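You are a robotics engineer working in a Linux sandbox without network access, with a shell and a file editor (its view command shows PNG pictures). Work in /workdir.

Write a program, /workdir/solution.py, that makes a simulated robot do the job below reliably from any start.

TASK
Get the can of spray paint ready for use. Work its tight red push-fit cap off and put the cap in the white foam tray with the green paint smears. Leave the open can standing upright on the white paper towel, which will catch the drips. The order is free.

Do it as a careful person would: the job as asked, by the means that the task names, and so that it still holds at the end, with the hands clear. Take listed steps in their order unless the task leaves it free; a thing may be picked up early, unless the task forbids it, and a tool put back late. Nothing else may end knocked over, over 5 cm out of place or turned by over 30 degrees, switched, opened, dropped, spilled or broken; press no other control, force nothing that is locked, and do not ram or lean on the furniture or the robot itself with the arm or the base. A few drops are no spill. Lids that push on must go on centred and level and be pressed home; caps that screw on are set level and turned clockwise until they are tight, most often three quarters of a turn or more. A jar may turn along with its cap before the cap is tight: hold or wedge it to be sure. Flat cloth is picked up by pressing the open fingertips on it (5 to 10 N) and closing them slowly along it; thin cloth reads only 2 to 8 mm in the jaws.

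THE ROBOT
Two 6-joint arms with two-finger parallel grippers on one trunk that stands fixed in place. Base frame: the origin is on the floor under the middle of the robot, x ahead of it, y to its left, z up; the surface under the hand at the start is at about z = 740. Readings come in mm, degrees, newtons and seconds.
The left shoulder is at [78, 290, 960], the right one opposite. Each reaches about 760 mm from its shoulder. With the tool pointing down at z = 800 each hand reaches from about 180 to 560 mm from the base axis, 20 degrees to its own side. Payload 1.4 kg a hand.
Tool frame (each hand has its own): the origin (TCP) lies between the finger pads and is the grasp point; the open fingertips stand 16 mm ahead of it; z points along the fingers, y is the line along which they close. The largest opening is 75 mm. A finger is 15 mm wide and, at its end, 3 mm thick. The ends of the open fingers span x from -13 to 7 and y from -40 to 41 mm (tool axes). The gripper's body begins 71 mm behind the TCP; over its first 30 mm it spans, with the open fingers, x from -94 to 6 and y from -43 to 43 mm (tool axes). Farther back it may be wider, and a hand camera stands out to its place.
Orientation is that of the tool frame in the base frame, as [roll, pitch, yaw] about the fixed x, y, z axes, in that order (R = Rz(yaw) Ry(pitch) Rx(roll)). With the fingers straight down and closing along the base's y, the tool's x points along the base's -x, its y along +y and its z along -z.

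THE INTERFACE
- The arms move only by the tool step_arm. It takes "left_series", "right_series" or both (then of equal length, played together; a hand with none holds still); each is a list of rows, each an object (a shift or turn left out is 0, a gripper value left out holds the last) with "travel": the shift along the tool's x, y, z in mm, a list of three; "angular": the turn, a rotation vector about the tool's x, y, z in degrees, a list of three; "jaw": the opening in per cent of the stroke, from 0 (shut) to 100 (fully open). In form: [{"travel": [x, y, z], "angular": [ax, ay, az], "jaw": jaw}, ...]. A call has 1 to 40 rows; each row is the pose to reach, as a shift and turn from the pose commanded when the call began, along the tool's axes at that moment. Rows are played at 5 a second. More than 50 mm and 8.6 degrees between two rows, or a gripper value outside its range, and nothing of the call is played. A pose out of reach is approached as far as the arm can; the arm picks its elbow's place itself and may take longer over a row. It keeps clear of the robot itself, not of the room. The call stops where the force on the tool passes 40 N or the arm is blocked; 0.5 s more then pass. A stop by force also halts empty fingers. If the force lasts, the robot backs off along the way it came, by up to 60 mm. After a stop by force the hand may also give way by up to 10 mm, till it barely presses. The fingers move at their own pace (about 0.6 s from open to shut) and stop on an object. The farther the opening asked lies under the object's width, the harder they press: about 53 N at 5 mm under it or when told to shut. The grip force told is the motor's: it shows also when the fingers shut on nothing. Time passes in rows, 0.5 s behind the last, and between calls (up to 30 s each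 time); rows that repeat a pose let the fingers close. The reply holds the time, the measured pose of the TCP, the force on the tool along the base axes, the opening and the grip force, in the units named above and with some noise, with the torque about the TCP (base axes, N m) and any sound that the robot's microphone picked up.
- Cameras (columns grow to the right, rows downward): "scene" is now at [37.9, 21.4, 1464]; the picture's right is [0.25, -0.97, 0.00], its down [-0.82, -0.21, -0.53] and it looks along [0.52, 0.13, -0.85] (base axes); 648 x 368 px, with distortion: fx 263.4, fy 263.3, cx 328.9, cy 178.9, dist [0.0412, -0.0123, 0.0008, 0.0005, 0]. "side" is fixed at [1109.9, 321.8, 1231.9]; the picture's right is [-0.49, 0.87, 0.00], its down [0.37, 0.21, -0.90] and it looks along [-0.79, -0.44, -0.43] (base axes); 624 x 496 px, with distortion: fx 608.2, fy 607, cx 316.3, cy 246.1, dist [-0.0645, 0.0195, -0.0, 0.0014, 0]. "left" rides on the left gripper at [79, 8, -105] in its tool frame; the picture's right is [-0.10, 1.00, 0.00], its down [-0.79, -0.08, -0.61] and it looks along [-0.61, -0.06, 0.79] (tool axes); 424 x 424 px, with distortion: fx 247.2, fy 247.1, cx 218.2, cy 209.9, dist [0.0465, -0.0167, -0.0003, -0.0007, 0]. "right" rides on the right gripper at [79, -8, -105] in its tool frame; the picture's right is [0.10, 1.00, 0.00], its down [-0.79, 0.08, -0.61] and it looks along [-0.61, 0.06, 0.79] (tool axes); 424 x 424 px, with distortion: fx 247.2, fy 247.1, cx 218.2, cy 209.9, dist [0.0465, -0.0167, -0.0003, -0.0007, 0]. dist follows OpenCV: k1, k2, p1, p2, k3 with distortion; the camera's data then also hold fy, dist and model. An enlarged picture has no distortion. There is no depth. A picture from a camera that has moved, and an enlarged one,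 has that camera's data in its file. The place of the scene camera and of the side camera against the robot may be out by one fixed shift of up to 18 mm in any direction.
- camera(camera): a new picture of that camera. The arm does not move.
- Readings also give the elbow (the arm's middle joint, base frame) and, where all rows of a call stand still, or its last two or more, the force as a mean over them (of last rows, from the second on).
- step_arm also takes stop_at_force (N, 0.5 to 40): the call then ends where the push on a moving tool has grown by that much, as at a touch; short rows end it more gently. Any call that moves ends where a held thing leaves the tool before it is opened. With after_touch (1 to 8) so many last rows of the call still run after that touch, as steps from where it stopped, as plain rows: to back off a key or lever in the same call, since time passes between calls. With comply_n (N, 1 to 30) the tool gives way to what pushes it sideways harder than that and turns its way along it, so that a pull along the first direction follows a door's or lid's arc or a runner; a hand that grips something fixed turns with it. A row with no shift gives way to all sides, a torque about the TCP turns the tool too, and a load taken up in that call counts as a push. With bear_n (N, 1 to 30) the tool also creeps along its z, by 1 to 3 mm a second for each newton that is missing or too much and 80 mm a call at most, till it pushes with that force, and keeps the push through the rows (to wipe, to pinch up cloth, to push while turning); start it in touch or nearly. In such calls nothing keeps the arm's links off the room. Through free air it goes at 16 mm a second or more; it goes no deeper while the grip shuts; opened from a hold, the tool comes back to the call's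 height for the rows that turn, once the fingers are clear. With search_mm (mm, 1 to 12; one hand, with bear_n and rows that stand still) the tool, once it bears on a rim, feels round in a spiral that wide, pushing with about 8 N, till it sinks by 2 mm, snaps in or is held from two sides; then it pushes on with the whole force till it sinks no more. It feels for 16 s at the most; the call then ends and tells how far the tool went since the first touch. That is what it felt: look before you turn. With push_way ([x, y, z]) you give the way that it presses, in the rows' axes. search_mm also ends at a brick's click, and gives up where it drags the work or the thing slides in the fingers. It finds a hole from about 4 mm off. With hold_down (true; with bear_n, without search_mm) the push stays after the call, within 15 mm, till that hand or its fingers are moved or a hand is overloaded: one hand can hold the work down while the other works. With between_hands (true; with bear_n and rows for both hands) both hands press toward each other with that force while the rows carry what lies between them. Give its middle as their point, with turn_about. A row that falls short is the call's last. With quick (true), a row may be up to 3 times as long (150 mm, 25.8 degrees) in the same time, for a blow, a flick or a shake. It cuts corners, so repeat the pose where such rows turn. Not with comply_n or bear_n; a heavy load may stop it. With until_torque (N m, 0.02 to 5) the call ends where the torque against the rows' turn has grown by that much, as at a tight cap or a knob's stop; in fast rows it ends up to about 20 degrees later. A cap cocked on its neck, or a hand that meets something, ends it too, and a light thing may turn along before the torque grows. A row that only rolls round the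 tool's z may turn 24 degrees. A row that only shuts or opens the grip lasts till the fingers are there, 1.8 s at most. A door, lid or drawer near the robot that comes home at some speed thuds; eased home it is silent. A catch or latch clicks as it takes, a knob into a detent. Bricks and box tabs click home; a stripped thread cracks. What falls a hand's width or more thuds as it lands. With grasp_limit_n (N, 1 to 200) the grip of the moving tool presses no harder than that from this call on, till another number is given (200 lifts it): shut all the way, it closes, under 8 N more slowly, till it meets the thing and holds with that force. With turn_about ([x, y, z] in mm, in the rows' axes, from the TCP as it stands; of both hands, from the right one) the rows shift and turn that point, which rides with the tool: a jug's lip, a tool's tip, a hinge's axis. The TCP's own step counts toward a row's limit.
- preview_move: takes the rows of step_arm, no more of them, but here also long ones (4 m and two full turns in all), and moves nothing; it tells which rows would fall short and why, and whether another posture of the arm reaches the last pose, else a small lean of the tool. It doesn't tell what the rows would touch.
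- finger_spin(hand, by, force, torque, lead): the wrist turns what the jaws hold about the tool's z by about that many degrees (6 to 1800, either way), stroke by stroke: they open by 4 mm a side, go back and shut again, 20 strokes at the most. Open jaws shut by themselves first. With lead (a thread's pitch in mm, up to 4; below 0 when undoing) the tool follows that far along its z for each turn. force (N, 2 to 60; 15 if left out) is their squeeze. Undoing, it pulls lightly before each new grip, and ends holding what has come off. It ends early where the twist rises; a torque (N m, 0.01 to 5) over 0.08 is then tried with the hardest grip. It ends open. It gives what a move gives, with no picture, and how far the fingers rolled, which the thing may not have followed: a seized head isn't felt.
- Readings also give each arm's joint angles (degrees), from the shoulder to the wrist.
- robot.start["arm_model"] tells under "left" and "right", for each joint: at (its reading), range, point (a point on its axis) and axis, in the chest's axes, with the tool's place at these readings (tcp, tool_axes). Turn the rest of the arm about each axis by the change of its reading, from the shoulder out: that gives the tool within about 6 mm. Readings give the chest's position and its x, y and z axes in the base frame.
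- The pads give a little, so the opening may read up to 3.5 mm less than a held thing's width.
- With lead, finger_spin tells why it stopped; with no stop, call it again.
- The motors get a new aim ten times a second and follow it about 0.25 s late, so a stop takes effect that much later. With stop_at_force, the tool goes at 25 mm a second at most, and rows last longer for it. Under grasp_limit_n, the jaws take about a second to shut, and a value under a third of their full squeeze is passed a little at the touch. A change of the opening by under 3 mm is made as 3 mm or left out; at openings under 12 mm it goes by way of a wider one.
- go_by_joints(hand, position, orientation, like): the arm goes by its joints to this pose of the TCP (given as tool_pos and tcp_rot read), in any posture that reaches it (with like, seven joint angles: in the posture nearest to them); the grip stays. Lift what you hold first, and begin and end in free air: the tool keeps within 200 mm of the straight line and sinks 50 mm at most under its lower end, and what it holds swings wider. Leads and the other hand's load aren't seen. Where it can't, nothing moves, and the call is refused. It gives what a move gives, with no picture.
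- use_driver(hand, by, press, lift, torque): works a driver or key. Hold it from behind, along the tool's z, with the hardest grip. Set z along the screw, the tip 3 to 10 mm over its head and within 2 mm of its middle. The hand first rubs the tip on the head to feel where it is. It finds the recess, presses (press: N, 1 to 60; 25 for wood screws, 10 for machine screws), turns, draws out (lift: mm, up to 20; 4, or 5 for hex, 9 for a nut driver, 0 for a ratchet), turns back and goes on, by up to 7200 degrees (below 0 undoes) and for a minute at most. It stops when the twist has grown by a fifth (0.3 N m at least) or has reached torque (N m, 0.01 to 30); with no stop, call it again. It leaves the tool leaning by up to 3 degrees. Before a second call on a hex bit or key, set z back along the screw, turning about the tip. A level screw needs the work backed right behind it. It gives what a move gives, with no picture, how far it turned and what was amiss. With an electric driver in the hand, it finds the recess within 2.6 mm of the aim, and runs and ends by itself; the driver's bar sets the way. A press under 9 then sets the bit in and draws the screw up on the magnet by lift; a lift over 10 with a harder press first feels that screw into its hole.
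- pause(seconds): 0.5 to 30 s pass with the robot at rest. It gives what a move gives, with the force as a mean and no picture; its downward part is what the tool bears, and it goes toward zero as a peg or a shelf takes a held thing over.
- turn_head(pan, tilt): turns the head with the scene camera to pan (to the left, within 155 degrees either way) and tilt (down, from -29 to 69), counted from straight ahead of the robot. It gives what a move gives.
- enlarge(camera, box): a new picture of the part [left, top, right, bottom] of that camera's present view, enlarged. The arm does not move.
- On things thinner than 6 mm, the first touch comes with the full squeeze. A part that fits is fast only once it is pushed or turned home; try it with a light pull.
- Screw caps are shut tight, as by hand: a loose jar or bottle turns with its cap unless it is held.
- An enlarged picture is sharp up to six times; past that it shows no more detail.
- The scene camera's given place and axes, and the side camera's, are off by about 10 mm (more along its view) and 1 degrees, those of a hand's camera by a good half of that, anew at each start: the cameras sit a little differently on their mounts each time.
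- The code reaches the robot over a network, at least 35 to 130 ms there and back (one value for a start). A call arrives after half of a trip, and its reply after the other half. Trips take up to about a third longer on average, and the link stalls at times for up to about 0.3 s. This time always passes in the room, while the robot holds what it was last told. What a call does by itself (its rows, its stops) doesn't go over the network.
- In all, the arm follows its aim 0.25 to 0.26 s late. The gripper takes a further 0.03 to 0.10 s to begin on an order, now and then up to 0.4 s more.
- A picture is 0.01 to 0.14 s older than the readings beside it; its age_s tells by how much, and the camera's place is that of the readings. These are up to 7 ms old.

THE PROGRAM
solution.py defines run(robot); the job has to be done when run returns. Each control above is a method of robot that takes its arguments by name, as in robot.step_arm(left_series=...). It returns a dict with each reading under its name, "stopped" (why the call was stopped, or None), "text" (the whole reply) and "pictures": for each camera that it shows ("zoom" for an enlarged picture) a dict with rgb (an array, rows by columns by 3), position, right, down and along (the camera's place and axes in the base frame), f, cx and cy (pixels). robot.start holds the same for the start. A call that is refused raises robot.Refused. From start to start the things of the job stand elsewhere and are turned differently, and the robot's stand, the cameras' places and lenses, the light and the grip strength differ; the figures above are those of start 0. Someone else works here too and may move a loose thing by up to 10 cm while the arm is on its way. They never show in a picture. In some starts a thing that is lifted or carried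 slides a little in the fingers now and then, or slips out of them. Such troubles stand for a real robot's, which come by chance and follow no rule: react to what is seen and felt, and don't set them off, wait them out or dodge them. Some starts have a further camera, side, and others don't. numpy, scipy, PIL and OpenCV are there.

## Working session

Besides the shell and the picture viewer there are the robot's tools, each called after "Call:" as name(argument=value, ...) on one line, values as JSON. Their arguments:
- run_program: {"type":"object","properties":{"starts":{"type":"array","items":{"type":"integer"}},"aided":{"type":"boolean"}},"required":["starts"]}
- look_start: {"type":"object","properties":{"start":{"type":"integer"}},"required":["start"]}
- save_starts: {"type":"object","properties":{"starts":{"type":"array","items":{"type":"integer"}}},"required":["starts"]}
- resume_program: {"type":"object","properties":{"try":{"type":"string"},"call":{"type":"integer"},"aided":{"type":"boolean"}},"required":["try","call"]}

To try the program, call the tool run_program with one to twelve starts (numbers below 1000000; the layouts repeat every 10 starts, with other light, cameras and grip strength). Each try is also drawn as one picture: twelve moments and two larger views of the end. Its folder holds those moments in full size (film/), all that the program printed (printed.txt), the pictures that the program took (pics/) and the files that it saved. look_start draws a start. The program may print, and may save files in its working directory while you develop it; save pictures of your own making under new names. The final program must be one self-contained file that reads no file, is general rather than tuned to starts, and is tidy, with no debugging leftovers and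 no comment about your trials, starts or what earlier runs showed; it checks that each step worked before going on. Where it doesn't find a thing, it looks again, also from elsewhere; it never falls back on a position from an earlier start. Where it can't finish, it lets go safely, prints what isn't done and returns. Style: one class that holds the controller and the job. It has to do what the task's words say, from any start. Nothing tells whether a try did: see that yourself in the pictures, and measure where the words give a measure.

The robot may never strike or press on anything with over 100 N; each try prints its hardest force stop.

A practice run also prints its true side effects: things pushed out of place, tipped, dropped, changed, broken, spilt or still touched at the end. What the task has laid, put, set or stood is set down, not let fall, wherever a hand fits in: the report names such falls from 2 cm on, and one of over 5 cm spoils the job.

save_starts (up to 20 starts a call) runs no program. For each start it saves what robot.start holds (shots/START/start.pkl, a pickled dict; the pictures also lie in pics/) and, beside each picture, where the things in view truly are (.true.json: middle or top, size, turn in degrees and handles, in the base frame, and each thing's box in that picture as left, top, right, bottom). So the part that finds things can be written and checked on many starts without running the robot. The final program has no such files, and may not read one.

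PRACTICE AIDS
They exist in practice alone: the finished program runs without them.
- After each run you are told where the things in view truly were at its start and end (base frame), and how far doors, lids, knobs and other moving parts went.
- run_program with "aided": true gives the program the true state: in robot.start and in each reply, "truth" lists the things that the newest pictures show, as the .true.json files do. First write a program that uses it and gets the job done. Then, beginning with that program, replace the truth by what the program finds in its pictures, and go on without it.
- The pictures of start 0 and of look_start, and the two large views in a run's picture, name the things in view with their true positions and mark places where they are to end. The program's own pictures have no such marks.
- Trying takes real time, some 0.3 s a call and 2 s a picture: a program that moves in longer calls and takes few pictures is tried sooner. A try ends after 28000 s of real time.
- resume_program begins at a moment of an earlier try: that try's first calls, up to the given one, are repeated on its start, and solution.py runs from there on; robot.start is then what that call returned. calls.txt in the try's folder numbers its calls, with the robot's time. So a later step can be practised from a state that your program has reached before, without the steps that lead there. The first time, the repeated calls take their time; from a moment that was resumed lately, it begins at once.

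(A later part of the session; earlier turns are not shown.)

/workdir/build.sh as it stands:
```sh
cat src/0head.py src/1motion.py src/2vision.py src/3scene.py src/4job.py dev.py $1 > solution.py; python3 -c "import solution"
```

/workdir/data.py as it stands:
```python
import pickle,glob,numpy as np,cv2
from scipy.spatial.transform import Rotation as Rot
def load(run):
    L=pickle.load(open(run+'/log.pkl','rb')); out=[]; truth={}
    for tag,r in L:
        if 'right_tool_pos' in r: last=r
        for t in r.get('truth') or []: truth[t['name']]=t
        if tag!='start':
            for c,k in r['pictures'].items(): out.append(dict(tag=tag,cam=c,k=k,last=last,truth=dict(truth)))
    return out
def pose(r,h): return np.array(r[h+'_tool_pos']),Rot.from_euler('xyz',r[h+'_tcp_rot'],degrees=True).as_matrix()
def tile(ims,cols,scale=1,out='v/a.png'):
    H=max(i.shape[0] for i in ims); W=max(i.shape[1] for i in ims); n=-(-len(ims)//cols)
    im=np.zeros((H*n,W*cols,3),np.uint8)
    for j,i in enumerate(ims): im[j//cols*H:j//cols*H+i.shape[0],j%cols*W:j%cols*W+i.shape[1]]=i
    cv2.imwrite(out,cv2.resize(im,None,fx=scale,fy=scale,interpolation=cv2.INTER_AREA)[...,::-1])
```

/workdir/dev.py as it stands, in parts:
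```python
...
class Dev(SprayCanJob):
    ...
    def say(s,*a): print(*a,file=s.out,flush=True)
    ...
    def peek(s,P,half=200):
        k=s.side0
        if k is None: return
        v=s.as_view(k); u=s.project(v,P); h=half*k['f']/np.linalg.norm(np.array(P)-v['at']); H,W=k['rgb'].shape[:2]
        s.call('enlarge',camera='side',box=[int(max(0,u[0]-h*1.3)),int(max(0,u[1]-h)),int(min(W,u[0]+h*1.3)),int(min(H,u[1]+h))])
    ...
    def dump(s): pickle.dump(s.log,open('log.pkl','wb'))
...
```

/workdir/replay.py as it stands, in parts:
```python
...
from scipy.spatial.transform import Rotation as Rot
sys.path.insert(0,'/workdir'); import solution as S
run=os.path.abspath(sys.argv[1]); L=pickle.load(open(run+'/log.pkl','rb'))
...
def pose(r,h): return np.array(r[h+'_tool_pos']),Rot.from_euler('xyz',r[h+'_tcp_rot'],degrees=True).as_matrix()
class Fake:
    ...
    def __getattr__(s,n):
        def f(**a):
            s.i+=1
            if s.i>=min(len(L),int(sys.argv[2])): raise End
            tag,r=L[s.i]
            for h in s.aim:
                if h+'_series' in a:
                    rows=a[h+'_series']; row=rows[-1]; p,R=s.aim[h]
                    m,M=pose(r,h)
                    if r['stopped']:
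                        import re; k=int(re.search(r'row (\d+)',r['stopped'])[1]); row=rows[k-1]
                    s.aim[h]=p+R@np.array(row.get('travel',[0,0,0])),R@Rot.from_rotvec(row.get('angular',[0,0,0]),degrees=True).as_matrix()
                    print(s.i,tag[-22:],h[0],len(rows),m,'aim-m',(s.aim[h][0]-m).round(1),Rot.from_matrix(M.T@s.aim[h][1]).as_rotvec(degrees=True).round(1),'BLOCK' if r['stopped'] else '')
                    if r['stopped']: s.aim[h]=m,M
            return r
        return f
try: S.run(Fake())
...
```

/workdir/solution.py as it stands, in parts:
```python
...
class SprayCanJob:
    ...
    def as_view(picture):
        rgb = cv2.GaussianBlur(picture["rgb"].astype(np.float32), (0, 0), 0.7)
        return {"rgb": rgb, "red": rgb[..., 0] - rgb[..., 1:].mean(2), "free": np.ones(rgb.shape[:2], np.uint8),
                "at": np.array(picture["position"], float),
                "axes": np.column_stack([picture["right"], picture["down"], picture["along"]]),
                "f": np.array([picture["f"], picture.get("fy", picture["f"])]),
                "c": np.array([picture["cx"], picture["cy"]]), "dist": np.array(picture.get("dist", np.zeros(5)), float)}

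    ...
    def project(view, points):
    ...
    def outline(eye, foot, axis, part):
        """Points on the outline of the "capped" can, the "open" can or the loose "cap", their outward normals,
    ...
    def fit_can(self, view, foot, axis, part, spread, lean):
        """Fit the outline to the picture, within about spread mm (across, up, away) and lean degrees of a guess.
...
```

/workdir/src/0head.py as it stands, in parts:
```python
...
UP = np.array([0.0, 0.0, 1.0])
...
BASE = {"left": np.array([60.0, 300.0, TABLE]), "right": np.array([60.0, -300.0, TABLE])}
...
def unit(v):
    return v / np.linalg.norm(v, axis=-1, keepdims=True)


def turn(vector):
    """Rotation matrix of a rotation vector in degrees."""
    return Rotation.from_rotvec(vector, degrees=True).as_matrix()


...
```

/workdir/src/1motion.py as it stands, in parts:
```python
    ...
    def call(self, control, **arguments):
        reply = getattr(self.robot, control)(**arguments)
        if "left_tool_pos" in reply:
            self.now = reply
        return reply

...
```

```bash
cd /workdir && python3 - <<'E'
import re
s=open('replay.py').read()
s=s.replace("print(s.i,tag[-22:],h[0]","A=Arm(s.start,h); q=np.array(r[h+'_joint angles'])[IDX]; q0=np.array(L[s.j][1][h+'_joint angles'])[IDX]; qa=A.ik(*s.aim[h],q)[0]; qm=A.ik(m,M,q)[0]\n                    print(s.i,(qa-qm).round(1),'dq',(q-q0).round(1),tag[-10:],h[0]")
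s=s.replace("            return r\n","            if 'left_tool_pos' in r: s.j=s.i\n            return r\n").replace("s.i=0;","s.i=s.j=0;").replace("import solution as S","import solution as S; from kin import Arm,IDX")
open('replay.py','w').write(s)
E
for s in 10 13 15 18 14 17; do echo == $s; python3 replay.py runs/013_start$s 33 2>&1 | grep -E "carry|BLOCK" | head -5 | cut -c1-170; done
```

```text
== 10
20 [-0.1 -2.2 -0.2 -1.  -0.1 -0.4] dq [ 0.1 -2.3  2.5  1.1  0.   0. ] _can/carry r 5 [707.7  64.9 869.2] aim-m [ 4.9  0.7 34.1] [ 0.  -3.4 -0.3] 
21 [-0.  -3.  -1.3 -3.   0.  -0.4] dq [-0.2 -1.1 -0.5  4.2  0.   0. ] _can/carry r 4 [706.6  61.9 870.4] aim-m [ 9.2  4.1 61.5] [ 0.  -7.3 -0.2] 
22 [-0.1 -3.6 -1.7 -5.2  0.  -0.1] dq [ 0.2 -0.3 -0.5  0.1  0.1 -0.3] _can/carry r 4 [707.3  64.1 877.6] aim-m [11.3  4.3 82.1] [  0.1 -10.6   0.2] 
23 [-0.2 -4.3 -2.2 -9.3 -0.   0. ] dq [-0.1  0.   0.1  1.9 -0.1  0.1] _can/carry r 3 [704.9  61.8 868.7] aim-m [ 15.6   6.6 111.5] [  0.  -15.8   0.5] BLOCK
== 13
21 [-0.1 -2.4  0.2 -1.9 -0.2 -0.2] dq [-0.1 -2.   0.9  3.  -0.1 -0.1] _can/carry r 5 [490.9 239.6 879.5] aim-m [ 3.   2.9 34.8] [ 0.1 -4.1  0.1] 
22 [-0.2 -3.3 -0.7 -4.3 -0.1  0. ] dq [ 0.1 -1.5  0.4  3.3 -0.1 -0.1] _can/carry r 4 [487.  237.5 880.5] aim-m [ 7.2  6.9 61.5] [ 0.4 -8.2  0.6] 
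23 [-0.1 -3.5 -1.9 -8.5  0.1  0.1] dq [-0.1 -0.6  0.4  1.7 -0.1  0.2] _can/carry r 4 [485.8 234.6 877.9] aim-m [11.5 12.2 91.4] [  0.8 -13.8   1. ] BLOCK
== 15
27 [-0.  -2.2 -0.5 -1.  -0.   0.1] dq [-0.1 -2.2  2.4  1.1 -0.1 -0.1] _can/carry r 5 [595.3 174.7 867. ] aim-m [ 4.5  3.6 35.2] [-0.2 -3.7  0.2] 
28 [ 0.  -2.9 -1.7 -3.1  0.   0.1] dq [ 0.  -1.4 -0.6  4.6  0.   0. ] _can/carry r 4 [593.5 173.3 868.8] aim-m [ 8.8  8.  61.7] [-0.5 -7.7  0.5] 
29 [-0.  -3.5 -2.5 -6.9  0.2  0. ] dq [ 0.1 -0.1 -0.2  1.7  0.   0.2] _can/carry r 4 [591.8 173.4 866.3] aim-m [13.6 11.2 91.2] [ -0.7 -12.9   0.6] BLOCK
== 18
20 [-0.1 -2.2 -0.2 -3.  -0.   0.1] dq [ 0.  -2.9  1.2  4.9 -0.1  0. ] _can/carry r 5 [598.1  22.4 869. ] aim-m [ 6.6  2.8 36.4] [-0.1 -5.3  0.2] 
21 [ 0.  -2.8 -0.9 -5.   0.2  0.1] dq [-0.1 -1.5  0.   1.6  0.  -0.1] _can/carry r 4 [597.7  21.6 877. ] aim-m [10.6  6.1 57.4] [-0.2 -8.8  0.3] 
22 [-0.1 -3.3 -2.2 -8.7  0.1  0.1] dq [ 0.2 -0.1  0.5  1.8  0.2  0. ] _can/carry r 3 [593.4  20.6 868.2] aim-m [18.4 10.1 87.5] [ -0.4 -14.2   0.4] BLOCK
== 14
20 [-0.  -2.4 -0.4 -2.4 -0.1  0.1] dq [ 0.1 -2.6  1.8  3.3  0.4  0.1] _can/carry r 5 [605.9  25.2 831.8] aim-m [ 9.1  5.1 38.7] [-0.2 -5.2 -0. ] 
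21 [-0.  -3.  -1.3 -4.6 -0.1  0. ] dq [-0.1 -1.9  0.1  3.2 -0.4  0. ] _can/carry r 4 [604.4  23.8 839.4] aim-m [15.7  8.9 60.4] [-0.3 -8.9 -0.2] 
22 [-0.  -2.6 -2.  -6.  -0.  -0.1] dq [ 0.  -0.9 -0.4 -0.9  0.   0. ] _can/carry r 3 [609.   26.3 855.1] aim-m [17.1  9.9 67.1] [ -0.3 -10.5  -0.4] 
23 [ 0.1 -2.1 -2.1 -5.9 -0.  -0.1] dq [-0.1  0.1 -0.8 -1.2  0.  -0.1] _can/carry r 2 [614.3  28.4 865.4] aim-m [15.1 10.  63.1] [ -0.4 -10.1  -0.4] 
24 [ 0.2 -2.8 -0.6 -5.8  0.1 -0.2] dq [  5.6  -8.9  23.7 -15.8  -0.3  -0.9] _can/carry r 7 [518.7  37.3 855.8] aim-m [10.3  9.  54.5] [-0.2 -9.1 -0.5] 
== 17
21 [ 0.1 -2.5 -0.  -1.8  0.3  0.1] dq [ 0.  -2.2  1.8  2.4  0.   0. ] _can/carry r 5 [565.1 148.9 846.8] aim-m [ 4.7  5.3 36.3] [-0.  -4.4  0.1] 
22 [ 0.1 -3.2 -1.  -4.8  0.   0. ] dq [ 0.1 -1.6 -0.1  4.4  0.3  0. ] _can/carry r 4 [561.8 146.2 848.4] aim-m [11.2 11.3 63.6] [-0.4 -9.  -0. ] 
23 [ 0.1 -3.2 -1.8 -6.   0.1 -0. ] dq [-0.1 -0.7 -0.2 -1.8 -0.3  0. ] _can/carry r 4 [565.7 149.6 864.5] aim-m [12.2 12.5 75.8] [ -0.4 -11.   -0.1] 
24 [ 0.2 -3.  -2.  -5.9  0.2 -0.1] dq [ 0.  -0.2 -0.8 -1.1  0.   0. ] _can/carry r 3 [569.8 152.8 877.1] aim-m [10.6 12.  75. ] [ -0.4 -10.9  -0.2] 
25 [-0.  -2.6 -0.8 -6.1  0.1  0.1] dq [ -1.3 -14.   31.9 -19.2  -0.1   0.1] _can/carry r 7 [509.3  83.  874. ] aim-m [10.1  7.7 56.8] [-0.2 -9.5 -0. ] 
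```

```bash
cd /workdir && cat > e7.py <<'E'

def run(robot):
    J=Dev(robot); h='right'
    try:
        p0,R0=J.pose(h)
        def step(goal,rows,axes=R0):
            here,own=J.pose(h)
            sh=own.T@(goal-here); sp=Rotation.from_matrix(own.T@axes).as_rotvec(degrees=True)
            return J.call('step_arm',right_series=[{'travel':(sh*(k+1)/rows).tolist(),'angular':(sp*(k+1)/rows).tolist()} for k in range(rows)])['stopped']
        J.say('lift, 1 row')
        for _ in range(14):
            z=J.pose(h)[0][2]
            if z>p0[2]+28 or step(np.r_[p0[:2],z+12],1): break
        J.say('still')
        J.call('step_arm',right_series=[{}]*12)
        J.say('slow up')
        step(J.pose(h)[0]+[0,0,6],12)
        J.say('slow up 2')
        step(J.pose(h)[0]+[0,0,20],20)
        J.say('slow sideways')
        step(J.pose(h)[0]+[0,20,0],20)
        J.say('down')
        for _ in range(24):
            z=J.pose(h)[0][2]
            if step(np.r_[p0[:2],z-12],1): break
    finally: J.dump()
E
sh build.sh e7.py
```

```text
(no output)
```

Call:
resume_program(try="013_start10", call=18, aided=true)

```text
start 10: the program ran to its end; ended at 57 s after 22 calls; force stops 0; side effects: spray can is still touched; picture: runs/014_start10/film.png
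truly, at the start (base frame, mm): spray can middle [713.0, 68.0, 830.0], turned 30.0 degrees; white foam tray middle [387.0, -101.0, 751.0], turned -127.0 degrees; stained paper towel middle [729.0, -88.0, 742.0], its own corners [[756.0, 15.0, 741.0], [625.0, -101.0, 741.0], [704.0, -191.0, 741.0], [835.0, -75.0, 741.0]], 100% lying open; mint spare pickup middle [511.0, -242.0, 749.0], turned -141.0 degrees; black spare pickup middle [494.0, -330.0, 749.0], turned -159.0 degrees
truly, at the end (base frame, mm): spray can middle [712.0, 73.0, 830.0], turned 31.0 degrees; white foam tray middle [387.0, -101.0, 751.0], turned -127.0 degrees; stained paper towel middle [729.0, -88.0, 742.0], its own corners [[756.0, 15.0, 741.0], [625.0, -101.0, 741.0], [704.0, -191.0, 741.0], [835.0, -75.0, 741.0]], 100% lying open; lid middle [712.0, 72.0, 914.0], turned 31.0 degrees; small fluted tube cap middle [830.0, 48.0, 763.0], turned 35.0 degrees; large ribbed tube cap middle [824.0, 1.0, 759.0], turned 35.0 degrees; turquoise paint tube middle [842.0, 29.0, 747.0], turned -131.0 degrees; light copper paint tube middle [867.0, -3.0, 771.0], turned 35.0 degrees; mars black paint tube middle [867.0, 54.0, 757.0], turned -140.0 degrees; sap green paint tube middle [911.0, 52.0, 748.0], turned 44.0 degrees; leaf green paint tube middle [878.0, -77.0, 751.0], turned 35.0 degrees; big black-capped titanium white paint tube middle [936.0, -18.0, 765.0], turned -141.0 degrees; pine green paint tube middle [937.0, -78.0, 748.0], turned 36.0 degrees; green guitar body middle [938.0, 233.0, 763.0], turned -135.0 degrees; black ribbed tube cap middle [985.0, -81.0, 762.0], turned -141.0 degrees; raw umber paint tube middle [1005.0, -38.0, 747.0], turned -137.0 degrees
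truly, parts that move: temperature dial turns from 0 (shut) to 270 (open) degrees: 135 at the start, 135 to 135 on the way, 135 at the end; tester power button slides from 0 (shut) to 2 (open) mm: -0 at the start, -0 to -0 on the way, -0 at the end
```

```bash
cd /workdir && cut -c1-150 runs/014_start10/dev.txt; python3 replay.py runs/014_start10 50 | cut -c1-160
```

```text
lift, 1 row
1  t 28.1 | R [712.6  66.5 866.8] [ 175.   84. -157.] F[12.  6. -4.] g65.2/53 
2  t 28.8 | R [711.8  65.5 867.2] [ 176.   83. -156.] F[ 4.  2. -4.] g65.2/52 
3  t 29.6 | R [710.9  65.6 868.4] [ 177.   82. -155.] F[10.  7. -5.] g65.2/53 
4  t 30.3 | R [710.1  64.2 869.5] [ 177.   82. -155.] F[12.  7. -6.] g65.2/53 
5  t 31.1 | R [709.2  65.4 869.3] [ 177.   82. -155.] F[ 8.  5. -5.] g65.2/53 
6  t 31.8 | R [709.9  64.6 869.6] [ 178.   82. -154.] F[-4. -2. -4.] g65.2/53 
7  t 33.1 | R [709.3  64.3 866.6] [ 178.   82. -154.] F[-1.  0.  0.] g65.2/53 stopped in row 1 (right hand): the arm was blocked; the commanded pose i
still
8  t 36.0 | R [709.3  64.4 866.6] [ 178.   82. -154.] F[ 1.  0. -0.] g65.2/53  stops so far:1
slow up
9  t 39.0 | R [709.2  64.4 866.2] [ 177.   83. -155.] F[-2. -2. -1.] g65.2/53  stops so far:1
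slow up 2
10  t 43.5 | R [706.4  62.3 868.4] [ 175.   82. -157.] F[10.  6. -6.] g65.2/53  stops so far:1
slow sideways
11  t 48.1 | R [706.1  74.1 867.4] [ 178.   82. -155.] F[-15.  -9.   0.] g65.2/53  stops so far:1
down
12  t 48.9 | R [711.4  74.6 866.9] [ 174.   85. -158.] F[-13.  -7.   3.] g65.2/53  stops so far:1
13  t 49.6 | R [712.8  73.9 866.6] [ 170.   85. -161.] F[-3.  0.  1.] g65.2/53  stops so far:1
14  t 50.4 | R [713.6  72.8 866.2] [ 168.   86. -163.] F[1. 3. 3.] g65.2/53  stops so far:1
15  t 51.1 | R [713.2  71.5 866.3] [ 164.   86. -167.] F[12. 10. -0.] g65.0/52  stops so far:1
16  t 52.0 | R [713.7  70.6 865.9] [ 165.   86. -167.] F[ 9.  8. -0.] g65.0/52  stops so far:1
17  t 52.7 | R [714.8  67.4 864.3] [ 170.   86. -162.] F[5. 5. 2.] g65.0/53  stops so far:1
18  t 53.5 | R [714.6  67.3 863.7] [ 170.   86. -162.] F[1. 4. 2.] g65.0/53  stops so far:1
19  t 54.2 | R [714.8  67.3 863. ] [ 171.   85. -160.] F[4. 6. 3.] g65.0/53  stops so far:1
20  t 55.2 | R [714.3  66.3 862.2] [ 173.   85. -159.] F[0. 3. 3.] g65.0/53  stops so far:1
21  t 55.9 | R [714.1  66.2 861.6] [ 173.   85. -159.] F[5. 6. 5.] g65.0/53  stops so far:1
22  t 57.2 | R [712.7  68.9 865.8] [ 168.   86. -164.] F[-4. -2.  2.] g65.0/52 stopped in row 1 (right hand): the arm was blocked; the commanded pose 
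1 [-0.  -1.5  0.4  1.   0.1 -0. ] dq [ 0.  -0.1 -0.1  0.2  0.   0. ]  r 1 [712.6  66.5 866.8] aim-m [ 0.1 -0.5 10.8] [ 0.1  0.  -0. ] 
2 [ 0.  -2.4  0.5  1.   0.2 -0. ] dq [ 0.  -0.6  0.   1.4  0.   0. ]  r 1 [711.8  65.5 867.2] aim-m [ 1.   0.  22.4] [ 0.2 -0.9 -0. ] 
3 [-0.  -3.   0.6 -0.2  0.3 -0. ] dq [ 0.  -0.4  0.   1.2  0.   0. ]  r 1 [710.9  65.6 868.4] aim-m [ 2.6  0.3 33.2] [ 0.3 -2.5  0.1] 
4 [ 0.  -3.1  0.4 -2.   0.4 -0.1] dq [ 0.  -0.6  0.5  0.6  0.   0. ]  r 1 [710.1  64.2 869.5] aim-m [ 4.8  1.9 44.2] [ 0.3 -4.7  0.1] 
5 [-0.1 -3.4  0.1 -3.6  0.2 -0. ] dq [ 0.1 -0.1  0.3 -0.2  0.2 -0.1]  r 1 [709.2  65.4 869.3] aim-m [ 7.4  2.  56.6] [ 0.3 -6.8  0.2] 
6 [-0.1 -3.7  0.  -5.3  0.2  0.1] dq [-0.1 -0.1  0.   0.  -0.2  0. ]  r 1 [709.9  64.6 869.6] aim-m [ 8.9  2.6 68.6] [ 0.2 -8.9  0.3] 
7 [-0.1 -4.2 -0.5 -6.4  0.2  0.2] dq [ 0.   0.3  0.2 -0.3  0.   0. ]  r 1 [709.3  64.3 866.6] aim-m [10.7  3.4 84. ] [  0.2 -11.1   0.5] BLOCK
8 [-0. -0.  0. -0. -0. -0.] dq [0. 0. 0. 0. 0. 0.]  r 12 [709.3  64.4 866.6] aim-m [ 0.  -0.1  0. ] [0. 0. 0.] 
9 [ 0.  -0.7  0.9 -1.   0.1  0.1] dq [ 0.   0.1  1.1 -2.5  0.   0. ]  r 12 [709.2  64.4 866.2] aim-m [ 0.1 -0.1  6.4] [ 0.1 -0.9  0.1] 
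10 [ 0.1 -1.7  0.  -0.7  0.2 -0.1] dq [-0.1 -1.6  2.1  0.1  0.   0.2]  r 20 [706.4  62.3 868.4] aim-m [ 2.6  1.8 24.2] [ 0.1 -2.4  0. ] 
11 [ 0.6 -0.  -1.7 -2.8  0.2 -0.1] dq [ 1.2  2.2 -4.9  3.4  1.6  0. ]  r 20 [706.1  74.1 867.4] aim-m [ 3.  10.  25.6] [-0.4 -4.5  0.1] 
12 [-0.2  0.8 -1.6 -2.6 -0.6 -0.1] dq [-0.3  2.1 -1.  -4.3 -0.8  0. ]  r 1 [711.4  74.6 866.9] aim-m [ 5.1  1.9 14.3] [-0.4 -3.4  0. ] 
13 [-0.5  0.9 -0.5 -2.4  0.2 -0.3] dq [-0.5  0.4 -0.4 -0.4 -1.5  0.1]  r 1 [712.8  73.9 866.6] aim-m [ 5.7 -5.6  2.4] [ 0.7 -2.  -0.3] 
14 [-0.8  0.8  0.6 -1.2  1.  -0.6] dq [-0.1  0.2  0.3 -1.3  0.   0. ]  r 1 [713.6  72.8 866.2] aim-m [  5.1 -12.3  -9.3] [ 1.7  0.1 -0.5] 
15 [-1.   0.9  0.5  1.6  1.6 -0.9] dq [ 0.  -0.3  1.2 -1.5  0.1  0.1]  r 1 [713.2  71.5 866.3] aim-m [  4.5 -17.9 -21.3] [ 2.6  2.9 -0.9] 
16 [-1.1  0.9  0.7  3.8  2.  -1.2] dq [0.  0.  0.  0.3 0.3 0.1]  r 1 [713.7  70.6 865.9] aim-m [  2.8 -22.9 -32.6] [ 3.1  5.4 -1.3] 
17 [-1.1  1.1  1.   5.2  2.  -1.4] dq [-0.2 -0.2 -0.1  0.9  0.3 -0.2]  r 1 [714.8  67.4 864.3] aim-m [ -0.4 -25.1 -42.6] [ 3.2  7.3 -1.6] 
18 [-1.1  1.4  1.3  6.3  2.2 -1.6] dq [0.  0.1 0.  0.1 0.  0. ]  r 1 [714.6  67.3 863.7] aim-m [ -3.6 -27.3 -53.6] [ 3.3  9.  -1.8] 
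19 [-1.1  1.6  2.   6.9  2.3 -1.6] dq [ 0.   0.  -0.1  0.2  0.  -0.1]  r 1 [714.8  67.3 863. ] aim-m [ -7.2 -29.7 -64.3] [ 3.4 10.5 -1.9] 
20 [-1.1  2.1  2.1  8.   2.1 -1.6] dq [ 0.  -0.2  0.7 -0.6  0.2 -0.1]  r 1 [714.3  66.3 862.2] aim-m [-10.6 -31.2 -74.9] [ 3.2 12.2 -2. ] 
21 [-1.1  2.7  2.   9.1  2.1 -1.6] dq [0.  0.1 0.  0.  0.  0. ]  r 1 [714.1  66.2 861.6] aim-m [-14.  -32.9 -85.7] [ 3.1 13.8 -2. ] 
22 [-1.3  3.8  1.6 10.3  2.5 -1.9] dq [ 0.1 -0.5  0.4 -0.3 -0.5  0.3]  r 1 [712.7  68.9 865.8] aim-m [ -16.4  -37.4 -101.2] [ 3.7 15.8 -2.3] BLOCK
```

```bash
cd /workdir && cat > e7.py <<'E'

def run(robot):
    J=Dev(robot); h='right'
    try:
        p0,R0=J.pose(h)
        def step(goal,rows,axes=R0):
            here,own=J.pose(h)
            sh=own.T@(goal-here); sp=Rotation.from_matrix(own.T@axes).as_rotvec(degrees=True)
            return J.call('step_arm',right_series=[{'travel':(sh*(k+1)/rows).tolist(),'angular':(sp*(k+1)/rows).tolist()} for k in range(rows)])['stopped']
        J.say('lift, fast')
        out=unit((p0-BASE[h])*[1,1,0])
        step(p0+125*UP+14*out,5,R0@turn([0,-11,0]))
        J.peek(p0-[0,0,40])
        J.say('still')
        J.call('step_arm',right_series=[{}]*12)
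        J.say('slow up')
        step(J.pose(h)[0]+[0,0,6],12,J.pose(h)[1])
        J.say('slow up 2')
        step(J.pose(h)[0]+[0,0,20],20,J.pose(h)[1])
        J.say('slow sideways')
        step(J.pose(h)[0]+[0,20,0],20,J.pose(h)[1])
        J.say('slow in')
        step(J.pose(h)[0]-20*out,20,J.pose(h)[1])
        J.peek(p0-[0,0,40])
    finally: J.dump()
E
sh build.sh e7.py
```

```text
(no output)
```

Call:
resume_program(try="013_start10", call=18, aided=true)

```text
start 10: the program ran to its end; ended at 49 s after 6 calls; force stops 0; side effects: spray can is still touched; picture: runs/015_start10/film.png
truly, at the start (base frame, mm): spray can middle [713.0, 68.0, 830.0], turned 30.0 degrees; white foam tray middle [387.0, -101.0, 751.0], turned -127.0 degrees; stained paper towel middle [729.0, -88.0, 742.0], its own corners [[756.0, 15.0, 741.0], [625.0, -101.0, 741.0], [704.0, -191.0, 741.0], [835.0, -75.0, 741.0]], 100% lying open; mint spare pickup middle [511.0, -242.0, 749.0], turned -141.0 degrees; black spare pickup middle [494.0, -330.0, 749.0], turned -159.0 degrees
truly, at the end (base frame, mm): spray can middle [689.0, 69.0, 833.0], turned 30.0 degrees; white foam tray middle [387.0, -101.0, 751.0], turned -127.0 degrees; stained paper towel middle [729.0, -88.0, 742.0], its own corners [[756.0, 15.0, 741.0], [625.0, -101.0, 741.0], [704.0, -191.0, 741.0], [835.0, -75.0, 741.0]], 100% lying open; lid middle [698.0, 76.0, 916.0], turned 30.0 degrees; small fluted tube cap middle [830.0, 48.0, 763.0], turned 35.0 degrees; large ribbed tube cap middle [824.0, 1.0, 759.0], turned 35.0 degrees; turquoise paint tube middle [842.0, 29.0, 747.0], turned -131.0 degrees; light copper paint tube middle [867.0, -3.0, 771.0], turned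 35.0 degrees; mars black paint tube middle [867.0, 54.0, 757.0], turned -140.0 degrees; small smooth tube cap middle [875.0, 89.0, 755.0], turned 44.0 degrees; sap green paint tube middle [911.0, 52.0, 748.0], turned 44.0 degrees; leaf green paint tube middle [878.0, -77.0, 751.0], turned 35.0 degrees; big black-capped titanium white paint tube middle [936.0, -18.0, 765.0], turned -141.0 degrees; pine green paint tube middle [937.0, -78.0, 748.0], turned 36.0 degrees; green guitar body middle [938.0, 233.0, 763.0], turned -135.0 degrees; black ribbed tube cap middle [985.0, -81.0, 762.0], turned -141.0 degrees
```

Call:
resume_program(try="013_start13", call=19, aided=true)

```text
start 13: the program ran to its end; ended at 50 s after 6 calls; force stops 0; side effects: spray can is still touched; picture: runs/016_start13/film.png
truly, at the start (base frame, mm): spray can middle [501.0, 233.0, 830.0], turned 48.0 degrees; white foam tray middle [330.0, -3.0, 751.0], turned -122.0 degrees; stained paper towel middle [659.0, -17.0, 742.0], its own corners [[685.0, 85.0, 741.0], [554.0, -31.0, 741.0], [633.0, -120.0, 741.0], [764.0, -5.0, 741.0]], 100% lying open; black spare pickup middle [423.0, -259.0, 749.0], turned -159.0 degrees; temperature dial middle [450.0, -421.0, 777.0], turned to 135.0 degrees (shut 0.0, open 270.0); soldering station power button middle [417.0, -463.0, 804.0], slid to -0.0 (shut 0.0, open 2.0); mint spare pickup middle [440.0, -171.0, 749.0], turned -141.0 degrees; soldering iron lead middle [302.0, -395.0, 748.0]; tester power button middle [552.0, -350.0, 776.0], slid to -0.0 (shut 0.0, open 2.0); coil tester middle [560.0, -305.0, 758.0], turned -135.0 degrees; cream spare pickup middle [514.0, -168.0, 749.0], turned -118.0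 degrees; lid middle [501.0, 233.0, 913.0], turned 48.0 degrees; soldering station middle [484.0, -484.0, 789.0], turned -135.0 degrees; 9 V cell middle [608.0, -354.0, 773.0], turned -135.0 degrees; soldering iron middle [354.0, -581.0, 778.0], turned -135.0 degrees; soldering iron stand middle [359.0, -585.0, 768.0], turned -135.0 degrees
truly, at the end (base frame, mm): spray can middle [480.0, 226.0, 834.0], turned 49.0 degrees; white foam tray middle [330.0, -3.0, 751.0], turned -122.0 degrees; stained paper towel middle [659.0, -17.0, 742.0], its own corners [[685.0, 85.0, 741.0], [554.0, -31.0, 741.0], [633.0, -120.0, 741.0], [764.0, -5.0, 741.0]], 100% lying open; lid middle [487.0, 238.0, 916.0], turned 49.0 degrees; small fluted tube cap middle [760.0, 119.0, 763.0], turned 35.0 degrees; large ribbed tube cap middle [753.0, 71.0, 759.0], turned 35.0 degrees; small smooth tube cap middle [804.0, 160.0, 755.0], turned 44.0 degrees; turquoise paint tube middle [771.0, 99.0, 747.0], turned -131.0 degrees; mars black paint tube middle [796.0, 125.0, 757.0], turned -140.0 degrees; light copper paint tube middle [797.0, 67.0, 771.0], turned 35.0 degrees; sap green paint tube middle [840.0, 123.0, 748.0], turned 44.0 degrees; leaf green paint tube middle [808.0, -7.0, 751.0], turned 35.0 degrees; green guitar body middle [867.0, 304.0, 763.0], turned -135.0 degrees; cream spare pickup middle [514.0, -168.0, 749.0], turned -118.0 degrees; mint spare pickup middle [440.0, -171.0, 749.0], turned -141.0 degrees; big black-capped titanium white paint tube middle [865.0, 52.0, 765.0], turned -141.0 degrees
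truly, parts that move: temperature dial turns from 0 (shut) to 270 (open) degrees: 135 at the start, 135 to 135 on the way, 135 at the end; soldering station power button slides from 0 (shut) to 2 (open) mm: -0 at the start, -0 to -0 on the way, -0 at the end; tester power button slides from 0 (shut) to 2 (open) mm: -0 at the start, -0 to -0 on the way, -0 at the end
```

```bash
cd /workdir && for r in runs/015_start10 runs/016_start13; do cut -c1-150 $r/dev.txt; python3 replay.py $r 50 | cut -c1-160; done
```

```text
lift, fast
1  t 29.4 | R [711.3  65.9 869.4] [ 179.   79. -152.] F[ 3.  1. -3.] g65.2/53 stopped in row 5 (right hand): the arm was blocked; the commanded pose i
still
2  t 32.3 | R [711.3  65.9 869.4] [ 180.   79. -152.] F[ 2.  1. -1.] g65.2/53  stops so far:1
slow up
3  t 35.3 | R [711.6  65.3 869.2] [ 179.   79. -153.] F[-4. -1. -2.] g65.2/53  stops so far:1
slow up 2
4  t 39.8 | R [708.2  63.9 871.2] [ 180.   78. -152.] F[ 2.  1. -6.] g65.2/53  stops so far:1
slow sideways
5  t 44.4 | R [707.5  79.9 880.1] [-179.   77. -151.] F[-11.  -7.  -3.] g65.2/53  stops so far:1
slow in
6  t 48.9 | R [691.6  71.6 871.2] [-179.   77. -151.] F[ 9.  5. -6.] g65.2/53  stops so far:1
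1 [-0.  -5.3 -1.8 -9.1  0.2 -0.1] dq [ 0.  -0.7 -4.6 10.4  0.  -0.3]  r 5 [711.3  65.9 869.4] aim-m [ 13.6   6.9 121.2] [  0.1 -16.2   0.4] BLOCK
2 [-0.  -0.   0.  -0.  -0.1 -0. ] dq [0.  0.  0.1 0.  0.  0. ]  r 12 [711.3  65.9 869.4] aim-m [0. 0. 0.] [-0.1  0.   0. ] 
3 [ 0.  -0.6 -0.3  1.2 -0.1 -0. ] dq [ 0.   0.   0.1 -0.3  0.   0. ]  r 12 [711.6  65.3 869.2] aim-m [-0.3  0.6  6.2] [-0.1  0.2 -0. ] 
4 [ 0.  -1.1 -2.5  2.6  0.   0. ] dq [ 0.  -1.4  1.4  1.2  0.   0. ]  r 20 [708.2  63.9 871.2] aim-m [ 3.2  2.  24.2] [-0. -1.  0.] 
5 [ 0.3  1.5 -4.8  1.3  0.5  0.3] dq [ 1.4  3.1 -9.4  7.3  1.2  0.1]  r 20 [707.5  79.9 880.1] aim-m [ 3.9  6.  15.5] [ 0.2 -2.   0.3] 
6 [ 0.3 -1.2 -1.5  1.1  0.4  0.3] dq [  0.1  -7.   16.7 -10.    0.1   0. ]  r 20 [691.6  71.6 871.2] aim-m [ 2.3  4.6 23.7] [ 0.1 -1.7  0.3] 
lift, fast
1  t 30.2 | R [489.7 242.3 883.6] [-162.   79. -112.] F[-0.  0. -2.] g64.7/53 stopped in row 5 (right hand): the arm was blocked; the commanded pose i
still
2  t 33.2 | R [489.8 241.9 882.4] [-162.   79. -112.] F[ 1.  3. -3.] g64.7/53  stops so far:1
slow up
3  t 36.2 | R [489.6 241.4 881.7] [-162.   79. -113.] F[ 0.  0. -4.] g64.7/52  stops so far:1
slow up 2
4  t 40.8 | R [487.8 238.8 885.2] [-164.   77. -114.] F[ 7. 10. -8.] g64.7/53  stops so far:1
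slow sideways
5  t 45.4 | R [488.2 256.8 903.9] [-162.   78. -112.] F[-5. -9. -2.] g64.7/53  stops so far:1
slow in
6  t 49.9 | R [475.2 241.  881.9] [-164.   76. -114.] F[ 6.  8. -6.] g64.7/53  stops so far:1
1 [ -0.1  -5.   -1.8 -10.4   0.1  -0.2] dq [-0.1 -3.3 -2.1 11.5 -0.8 -0.4]  r 5 [489.7 242.3 883.6] aim-m [ 11.3  11.6 116.6] [  1.1 -17.1   0.7] BLOCK
2 [ 0.  -0.1 -0.1  0.   0.   0. ] dq [0.  0.1 0.1 0.  0.  0. ]  r 12 [489.8 241.9 882.4] aim-m [-0.1  0.4  1.2] [ 0.  -0.1  0. ] 
3 [ 0.  -0.8 -0.2  0.7  0.   0. ] dq [0.  0.  0.  0.3 0.  0. ]  r 12 [489.6 241.4 881.7] aim-m [0.1 0.9 7.9] [ 0.  -0.3  0. ] 
4 [ 0.1 -1.8 -0.9  1.   0.1  0. ] dq [ 0.  -1.4  0.3  2.4 -0.1  0. ]  r 20 [487.8 238.8 885.2] aim-m [ 1.8  3.4 24.4] [ 0.1 -1.7  0.1] 
5 [ 0.2  0.6 -2.2  0.9  0.3  0.2] dq [ 1.1  1.3 -6.4  4.   1.1  0. ]  r 20 [488.2 256.8 903.9] aim-m [1.4 5.4 6.2] [ 0.1 -0.7  0.2] 
6 [ 0.2 -1.7 -1.   0.1  0.3  0.3] dq [ 0.1 -2.2  8.1 -3.8  0.1  0. ]  r 20 [475.2 241.  881.9] aim-m [ 2.   5.6 28. ] [ 0.2 -2.7  0.4] 
```

```bash
cd /workdir && cat > e7.py <<'E'

def run(robot):
    J=Dev(robot); h='right'
    try:
        p0,R0=J.pose(h)
        def step(goal,rows,axes=R0):
            here,own=J.pose(h)
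            sh=own.T@(goal-here); sp=Rotation.from_matrix(own.T@axes).as_rotvec(degrees=True)
            return J.call('step_arm',right_series=[{'travel':(sh*(k+1)/rows).tolist(),'angular':(sp*(k+1)/rows).tolist()} for k in range(rows)])['stopped']
        step(p0-35*UP,3)
        for _ in range(24):
            if step(J.pose(h)[0]-6*UP,1): break
    finally: J.dump()
E
sh build.sh e7.py; python3 replay.py runs/013_start10 20 2>&1 | tail -1 >/dev/null
```

```text
(no output)
```

Call:
resume_program(try="013_start13", call=19)

```text
start 13: the program ran to its end; ended at 41 s after 15 calls; force stops 0; side effects: spray can is still touched; picture: runs/017_start13/film.png
truly, at the start (base frame, mm): spray can middle [501.0, 233.0, 830.0], turned 48.0 degrees; white foam tray middle [330.0, -3.0, 751.0], turned -122.0 degrees; stained paper towel middle [659.0, -17.0, 742.0], its own corners [[685.0, 85.0, 741.0], [554.0, -31.0, 741.0], [633.0, -120.0, 741.0], [764.0, -5.0, 741.0]], 100% lying open; black spare pickup middle [423.0, -259.0, 749.0], turned -159.0 degrees; temperature dial middle [450.0, -421.0, 777.0], turned to 135.0 degrees (shut 0.0, open 270.0); soldering station power button middle [417.0, -463.0, 804.0], slid to -0.0 (shut 0.0, open 2.0); mint spare pickup middle [440.0, -171.0, 749.0], turned -141.0 degrees; soldering iron lead middle [302.0, -395.0, 748.0]; tester power button middle [552.0, -350.0, 776.0], slid to -0.0 (shut 0.0, open 2.0); coil tester middle [560.0, -305.0, 758.0], turned -135.0 degrees; cream spare pickup middle [514.0, -168.0, 749.0], turned -118.0 degrees; lid middle [501.0, 233.0, 913.0], turned 48.0 degrees; soldering station middle [484.0, -484.0, 789.0], turned -135.0 degrees; 9 V cell middle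 [608.0, -354.0, 773.0], turned -135.0 degrees; soldering iron middle [354.0, -581.0, 778.0], turned -135.0 degrees; soldering iron stand middle [359.0, -585.0, 768.0], turned -135.0 degrees
truly, at the end (base frame, mm): spray can middle [514.0, 252.0, 831.0], turned 49.0 degrees; white foam tray middle [330.0, -3.0, 751.0], turned -122.0 degrees; stained paper towel middle [659.0, -17.0, 742.0], its own corners [[685.0, 85.0, 741.0], [554.0, -31.0, 741.0], [633.0, -120.0, 741.0], [764.0, -5.0, 741.0]], 100% lying open; lid middle [516.0, 254.0, 914.0], turned 49.0 degrees; small fluted tube cap middle [760.0, 119.0, 763.0], turned 35.0 degrees; large ribbed tube cap middle [753.0, 71.0, 759.0], turned 35.0 degrees; small smooth tube cap middle [804.0, 160.0, 755.0], turned 44.0 degrees; turquoise paint tube middle [771.0, 99.0, 747.0], turned -131.0 degrees; mars black paint tube middle [796.0, 125.0, 757.0], turned -140.0 degrees; light copper paint tube middle [797.0, 67.0, 771.0], turned 35.0 degrees; sap green paint tube middle [840.0, 123.0, 748.0], turned 44.0 degrees; green guitar body middle [867.0, 304.0, 763.0], turned -135.0 degrees; leaf green paint tube middle [808.0, -7.0, 751.0], turned 35.0 degrees; big black-capped titanium white paint tube middle [865.0, 52.0, 765.0], turned -141.0 degrees; cream spare pickup middle [514.0, -168.0, 749.0], turned -118.0 degrees; pine green paint tube middle [866.0, -8.0, 748.0], turned 36.0 degrees
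truly, parts that move: temperature dial turns from 0 (shut) to 270 (open) degrees: 135 at the start, 135 to 135 on the way, 135 at the end; soldering station power button slides from 0 (shut) to 2 (open) mm: -0 at the start, -0 to -0 on the way, -0 at the end; tester power button slides from 0 (shut) to 2 (open) mm: -0 at the start, -0 to -0 on the way, -0 at the end
```

Call:
resume_program(try="013_start14", call=18)

```text
start 14: the program ran to its end; ended at 38 s after 10 calls; force stops 0; side effects: spray can is still touched; picture: runs/018_start14/film.png
truly, at the start (base frame, mm): spray can middle [600.0, 28.0, 830.0], turned 40.0 degrees; white foam tray middle [313.0, -161.0, 751.0], turned -144.0 degrees; stained paper towel middle [694.0, -123.0, 742.0], its own corners [[721.0, -21.0, 741.0], [589.0, -137.0, 741.0], [669.0, -226.0, 741.0], [800.0, -111.0, 741.0]], 100% lying open; lid middle [600.0, 28.0, 913.0], turned 40.0 degrees; mint spare pickup middle [475.0, -277.0, 749.0], turned -141.0 degrees; black spare pickup middle [459.0, -365.0, 749.0], turned -159.0 degrees; cream spare pickup middle [549.0, -274.0, 749.0], turned -118.0 degrees
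truly, at the end (base frame, mm): spray can middle [628.0, 43.0, 832.0], turned 41.0 degrees; white foam tray middle [313.0, -161.0, 751.0], turned -144.0 degrees; stained paper towel middle [694.0, -123.0, 742.0], its own corners [[721.0, -21.0, 741.0], [589.0, -137.0, 741.0], [669.0, -226.0, 741.0], [800.0, -111.0, 741.0]], 100% lying open; lid middle [633.0, 46.0, 915.0], turned 41.0 degrees; small fluted tube cap middle [795.0, 13.0, 763.0], turned 35.0 degrees; large ribbed tube cap middle [789.0, -35.0, 759.0], turned 35.0 degrees; turquoise paint tube middle [806.0, -7.0, 747.0], turned -131.0 degrees; light copper paint tube middle [832.0, -39.0, 771.0], turned 35.0 degrees; mars black paint tube middle [831.0, 19.0, 757.0], turned -140.0 degrees; small smooth tube cap middle [840.0, 53.0, 755.0], turned 44.0 degrees; sap green paint tube middle [875.0, 17.0, 748.0], turned 44.0 degrees; leaf green paint tube middle [843.0, -113.0, 751.0], turned 35.0 degrees; small fluted tube cap middle [868.0, -68.0, 754.0], turned 36.0 degrees; big black-capped titanium white paint tube middle [901.0, -54.0, 765.0], turned -141.0 degrees; pine green paint tube middle [901.0, -114.0, 748.0], turned 36.0 degrees; green guitar body middle [902.0, 198.0, 763.0], turned -135.0 degrees
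truly, parts that move: tester power button slides from 0 (shut) to 2 (open) mm: -0 at the start, -0 to -0 on the way, -0 at the end
```

```bash
cd /workdir && for r in runs/017_start13 runs/018_start14; do python3 replay.py $r 50 | cut -c1-160 | tail -6; done
```

```text
10 [ 0.1  3.2  2.1  7.9  0.3 -0.1] dq [-0.1  0.3 -0.5  0.2  0.  -0.1]  r 1 [503.8 257.7 871.9] aim-m [-16.9 -21.4 -85. ] [-0.3 13.1 -1. ] 
11 [ 0.1  3.4  2.4  8.3  0.3 -0.1] dq [ 0.   0.2 -0.7  0.8 -0.1  0. ]  r 1 [504.5 259.  872.2] aim-m [-18.4 -23.8 -91.1] [-0.3 14.  -1.1] 
12 [ 0.   3.8  2.1  9.1  0.3 -0.1] dq [ 0.1  0.1 -0.1  0.   0.1 -0.1]  r 1 [504.  259.2 871.4] aim-m [-18.8 -25.2 -96.1] [-0.4 14.9 -1.1] 
13 [ 0.   3.9  2.5  9.1  0.4 -0.1] dq [ 0.   0.3 -0.8  0.7 -0.1  0.1]  r 1 [504.5 260.7 871.2] aim-m [ -20.2  -27.9 -101.7] [-0.3 15.5 -1.2] 
14 [ 0.   4.2  2.6  9.6  0.3 -0.1] dq [ 0.   0.3 -0.3 -0.2  0.3 -0.1]  r 1 [505.2 260.9 870.7] aim-m [ -21.9  -29.4 -107. ] [-0.4 16.4 -1.3] 
15 [ 0.1  4.8  2.4 11.4  0.2  0.2] dq [ 0.  -0.2  0.1 -1.2  0.  -0.2]  r 1 [506.7 261.3 877.1] aim-m [ -24.4  -31.2 -119.2] [-0.7 18.4 -1.2] BLOCK
5 [-0.2  1.4  2.3  7.1 -1.   0.1] dq [ 0.   0.1 -0.5  0.8 -0.1 -0.1]  r 1 [636.1  41.6 828.4] aim-m [-25.8 -14.2 -58.5] [-0.5 10.8  0.5] 
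6 [-0.3  2.1  2.2  6.9 -1.2  0.1] dq [ 0.   0.  -0.2  0.2  0.   0. ]  r 1 [636.2  42.  828.2] aim-m [-26.9 -15.1 -64.2] [-0.6 11.2  0.6] 
7 [-0.3  2.3  2.7  6.8 -1.2  0.2] dq [-0.1  0.5 -0.6  0.  -0.1  0. ]  r 1 [637.8  42.7 827.8] aim-m [-29.5 -16.4 -69.7] [-0.6 11.8  0.8] 
8 [-0.3  2.5  2.6  7.8 -1.   0.3] dq [ 0.   0.5 -0.4 -0.7 -0.3  0. ]  r 1 [638.8  43.9 827.8] aim-m [-31.6 -18.1 -75.6] [-0.3 13.   0.9] 
9 [-0.2  2.7  2.7  8.5 -0.7  0.3] dq [ 0.1  0.3 -0.7  0.6  0.1  0.1]  r 1 [640.   45.3 827.3] aim-m [-34.  -20.2 -80.9] [-0. 14.  1.] 
10 [-0.1  3.2  2.7  9.6 -0.5  0.3] dq [ 0.   0.1 -0.6 -0.1  0.1  0. ]  r 1 [642.2  45.9 830.5] aim-m [-37.5 -21.4 -90. ] [ 0.1 15.5  0.9] BLOCK
```

```bash
cd /workdir && grep -A14 -m1 -n "^109 \|^110 " runs/013_start14/dev.txt | cut -c1-420; python3 - <<'E'
from data import *
ims=[]
for s in (12,14,16,17):
    D=[d for d in load(f'runs/013_start{s}') if d['tag'].startswith('survey')]
    sc=[d for d in D if d['cam']=='scene']
    ims.append(sc[-3]['k']['rgb'])
tile(ims,2,1)
E
```

```text
143:109 survey camera scene [('y can', [694, -116, 830], 0), (' tray', [317, -170, 751], 0), ('towel', [694, -123, 741], None), ('lid', [320, -162, 770], 0)]
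144-110 survey/find_red enlarge scene [('y can', [694, -116, 830], 0), (' tray', [317, -170, 751], 0), ('towel', [694, -123, 741], None), ('lid', [320, -162, 770], 0)]
145-   # [{'part': 'capped', 'foot': [270.4, -139.3, 740.0], 'axis': [-0.0, 0.0, 1.0], 'quality': 0.32}, {'part': 'open', 'foot': [288.6, -148.4, 740.0], 'axis': [0.0, 0.0, 1.0], 'quality': 0.36}, {'part': 'cap', 'foot': [321.8, -161.2, 740.0], 'axis': [0.0, -0.0, 1.0], 'quality': 0.89}]
146-111 survey/find_red enlarge scene [('y can', [694, -116, 830], 0), (' tray', [317, -170, 751], 0), ('towel', [694, -123, 741], None), ('lid', [320, -162, 770], 0)]
147-   # [{'part': 'capped', 'foot': [635.0, -101.3, 740.0], 'axis': [-0.0, -0.0, 1.0], 'quality': 0.34}, {'part': 'open', 'foot': [691.1, -115.0, 740.0], 'axis': [-0.0, -0.0, 1.0], 'quality': 0.49}, {'part': 'cap', 'foot': [800.6, -137.9, 740.0], 'axis': [0.0, -0.0, 1.0], 'quality': 0.33}]
148-   # tray 0.86 [318.4, -167.8, 740.0]
149-   # towel 0.69 [686.5, -121.2, 740.0]
150-112 survey turn_head None [('y can', [694, -116, 830], 0), (' tray', [317, -170, 751], 0), ('towel', [694, -123, 741], None), ('lid', [320, -162, 770], 0)]
151-113 survey camera scene [('y can', [694, -116, 830], 0), (' tray', [317, -170, 751], 0), ('towel', [694, -123, 741], None), ('lid', [320, -162, 770], 0)]
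152-114 survey/find_red enlarge scene [('y can', [694, -116, 830], 0), (' tray', [317, -170, 751], 0), ('towel', [694, -123, 741], None), ('lid', [320, -162, 770], 0)]
153-   # [{'part': 'capped', 'foot': [275.3, -147.5, 740.0], 'axis': [-0.0, 0.0, 1.0], 'quality': 0.3}, {'part': 'open', 'foot': [315.8, -157.8, 740.0], 'axis': [-0.0, -0.0, 1.0], 'quality': 0.26}, {'part': 'cap', 'foot': [324.4, -164.5, 740.0], 'axis': [0.0, -0.0, 1.0], 'quality': 0.89}]
154-115 survey/find_red enlarge scene [('y can', [694, -116, 830], 0), (' tray', [317, -170, 751], 0), ('towel', [694, -123, 741], None), ('lid', [320, -162, 770], 0)]
155-   # [{'part': 'capped', 'foot': [645.2, -107.9, 740.0], 'axis': [0.0, -0.0, 1.0], 'quality': 0.36}, {'part': 'open', 'foot': [695.8, -117.9, 740.0], 'axis': [-0.0, -0.0, 1.0], 'quality': 0.49}, {'part': 'cap', 'foot': [804.0, -138.6, 740.0], 'axis': [-0.0, -0.0, 1.0], 'quality': 0.38}]
156-   # tray 0.81 [321.7, -171.4, 740.0]
157-   # towel 0.77 [691.1, -124.2, 740.0]
```

View /workdir/v/a.png

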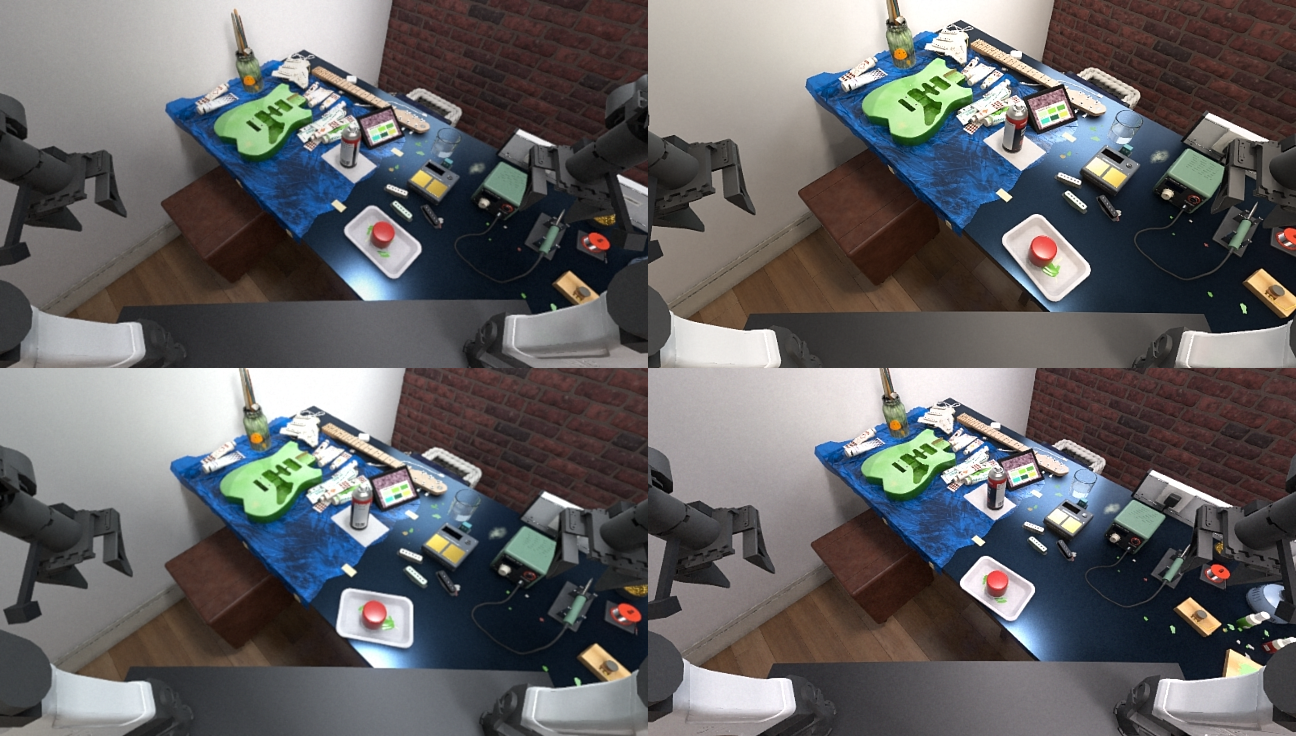

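```bash
cd /workdir && python3 - <<'E'
from data import *
import solution as S
J=S.SprayCanJob.__new__(S.SprayCanJob)
ims=[]
for s in (12,14,16,17):
    D=[d for d in load(f'runs/013_start{s}') if d['tag'].startswith('survey') and d['cam']=='zoom']
    n=0
    for d in D[::-1]:
        v=J.as_view(d['k']); c=np.array(d['truth']['spray can']['centre']); u=J.project(v,c); H,W=v['free'].shape
        if abs(u[0]-W/2)<W/5 and abs(u[1]-H/2)<H/4:
            f,a,q=J.fit_can(v,np.r_[c[:2],740],S.UP,'open',(25,20,35),0)
            im=d['k']['rgb'].copy(); P,N,K=J.outline(v['at'],f,a,'open')
            im2=im.copy()
            for p,k in zip(J.project(v,P),K): cv2.circle(im2,tuple(np.rint(p).astype(int)),1,[(0,255,0),(255,255,0),(0,255,255)][k],-1)
            x0=int(u[0]-110); y0=int(max(0,u[1]-170))
            ims+= [im[y0:y0+330,x0:x0+220],im2[y0:y0+330,x0:x0+220]]; print(s,im.shape,f,q); break
tile(ims,4,1.4)
E
```

```text
12 (372, 648, 3) [645.5 -76.9 723.1] 0.5200845665961945
14 (372, 648, 3) [ 711.2 -118.4  712.3] 0.5433403805496828
16 (372, 648, 3) [ 674.9 -106.2  722.8] 0.4131430584918957
17 (372, 648, 3) [763.7 -73.2 739.4] 0.551092318534179
```

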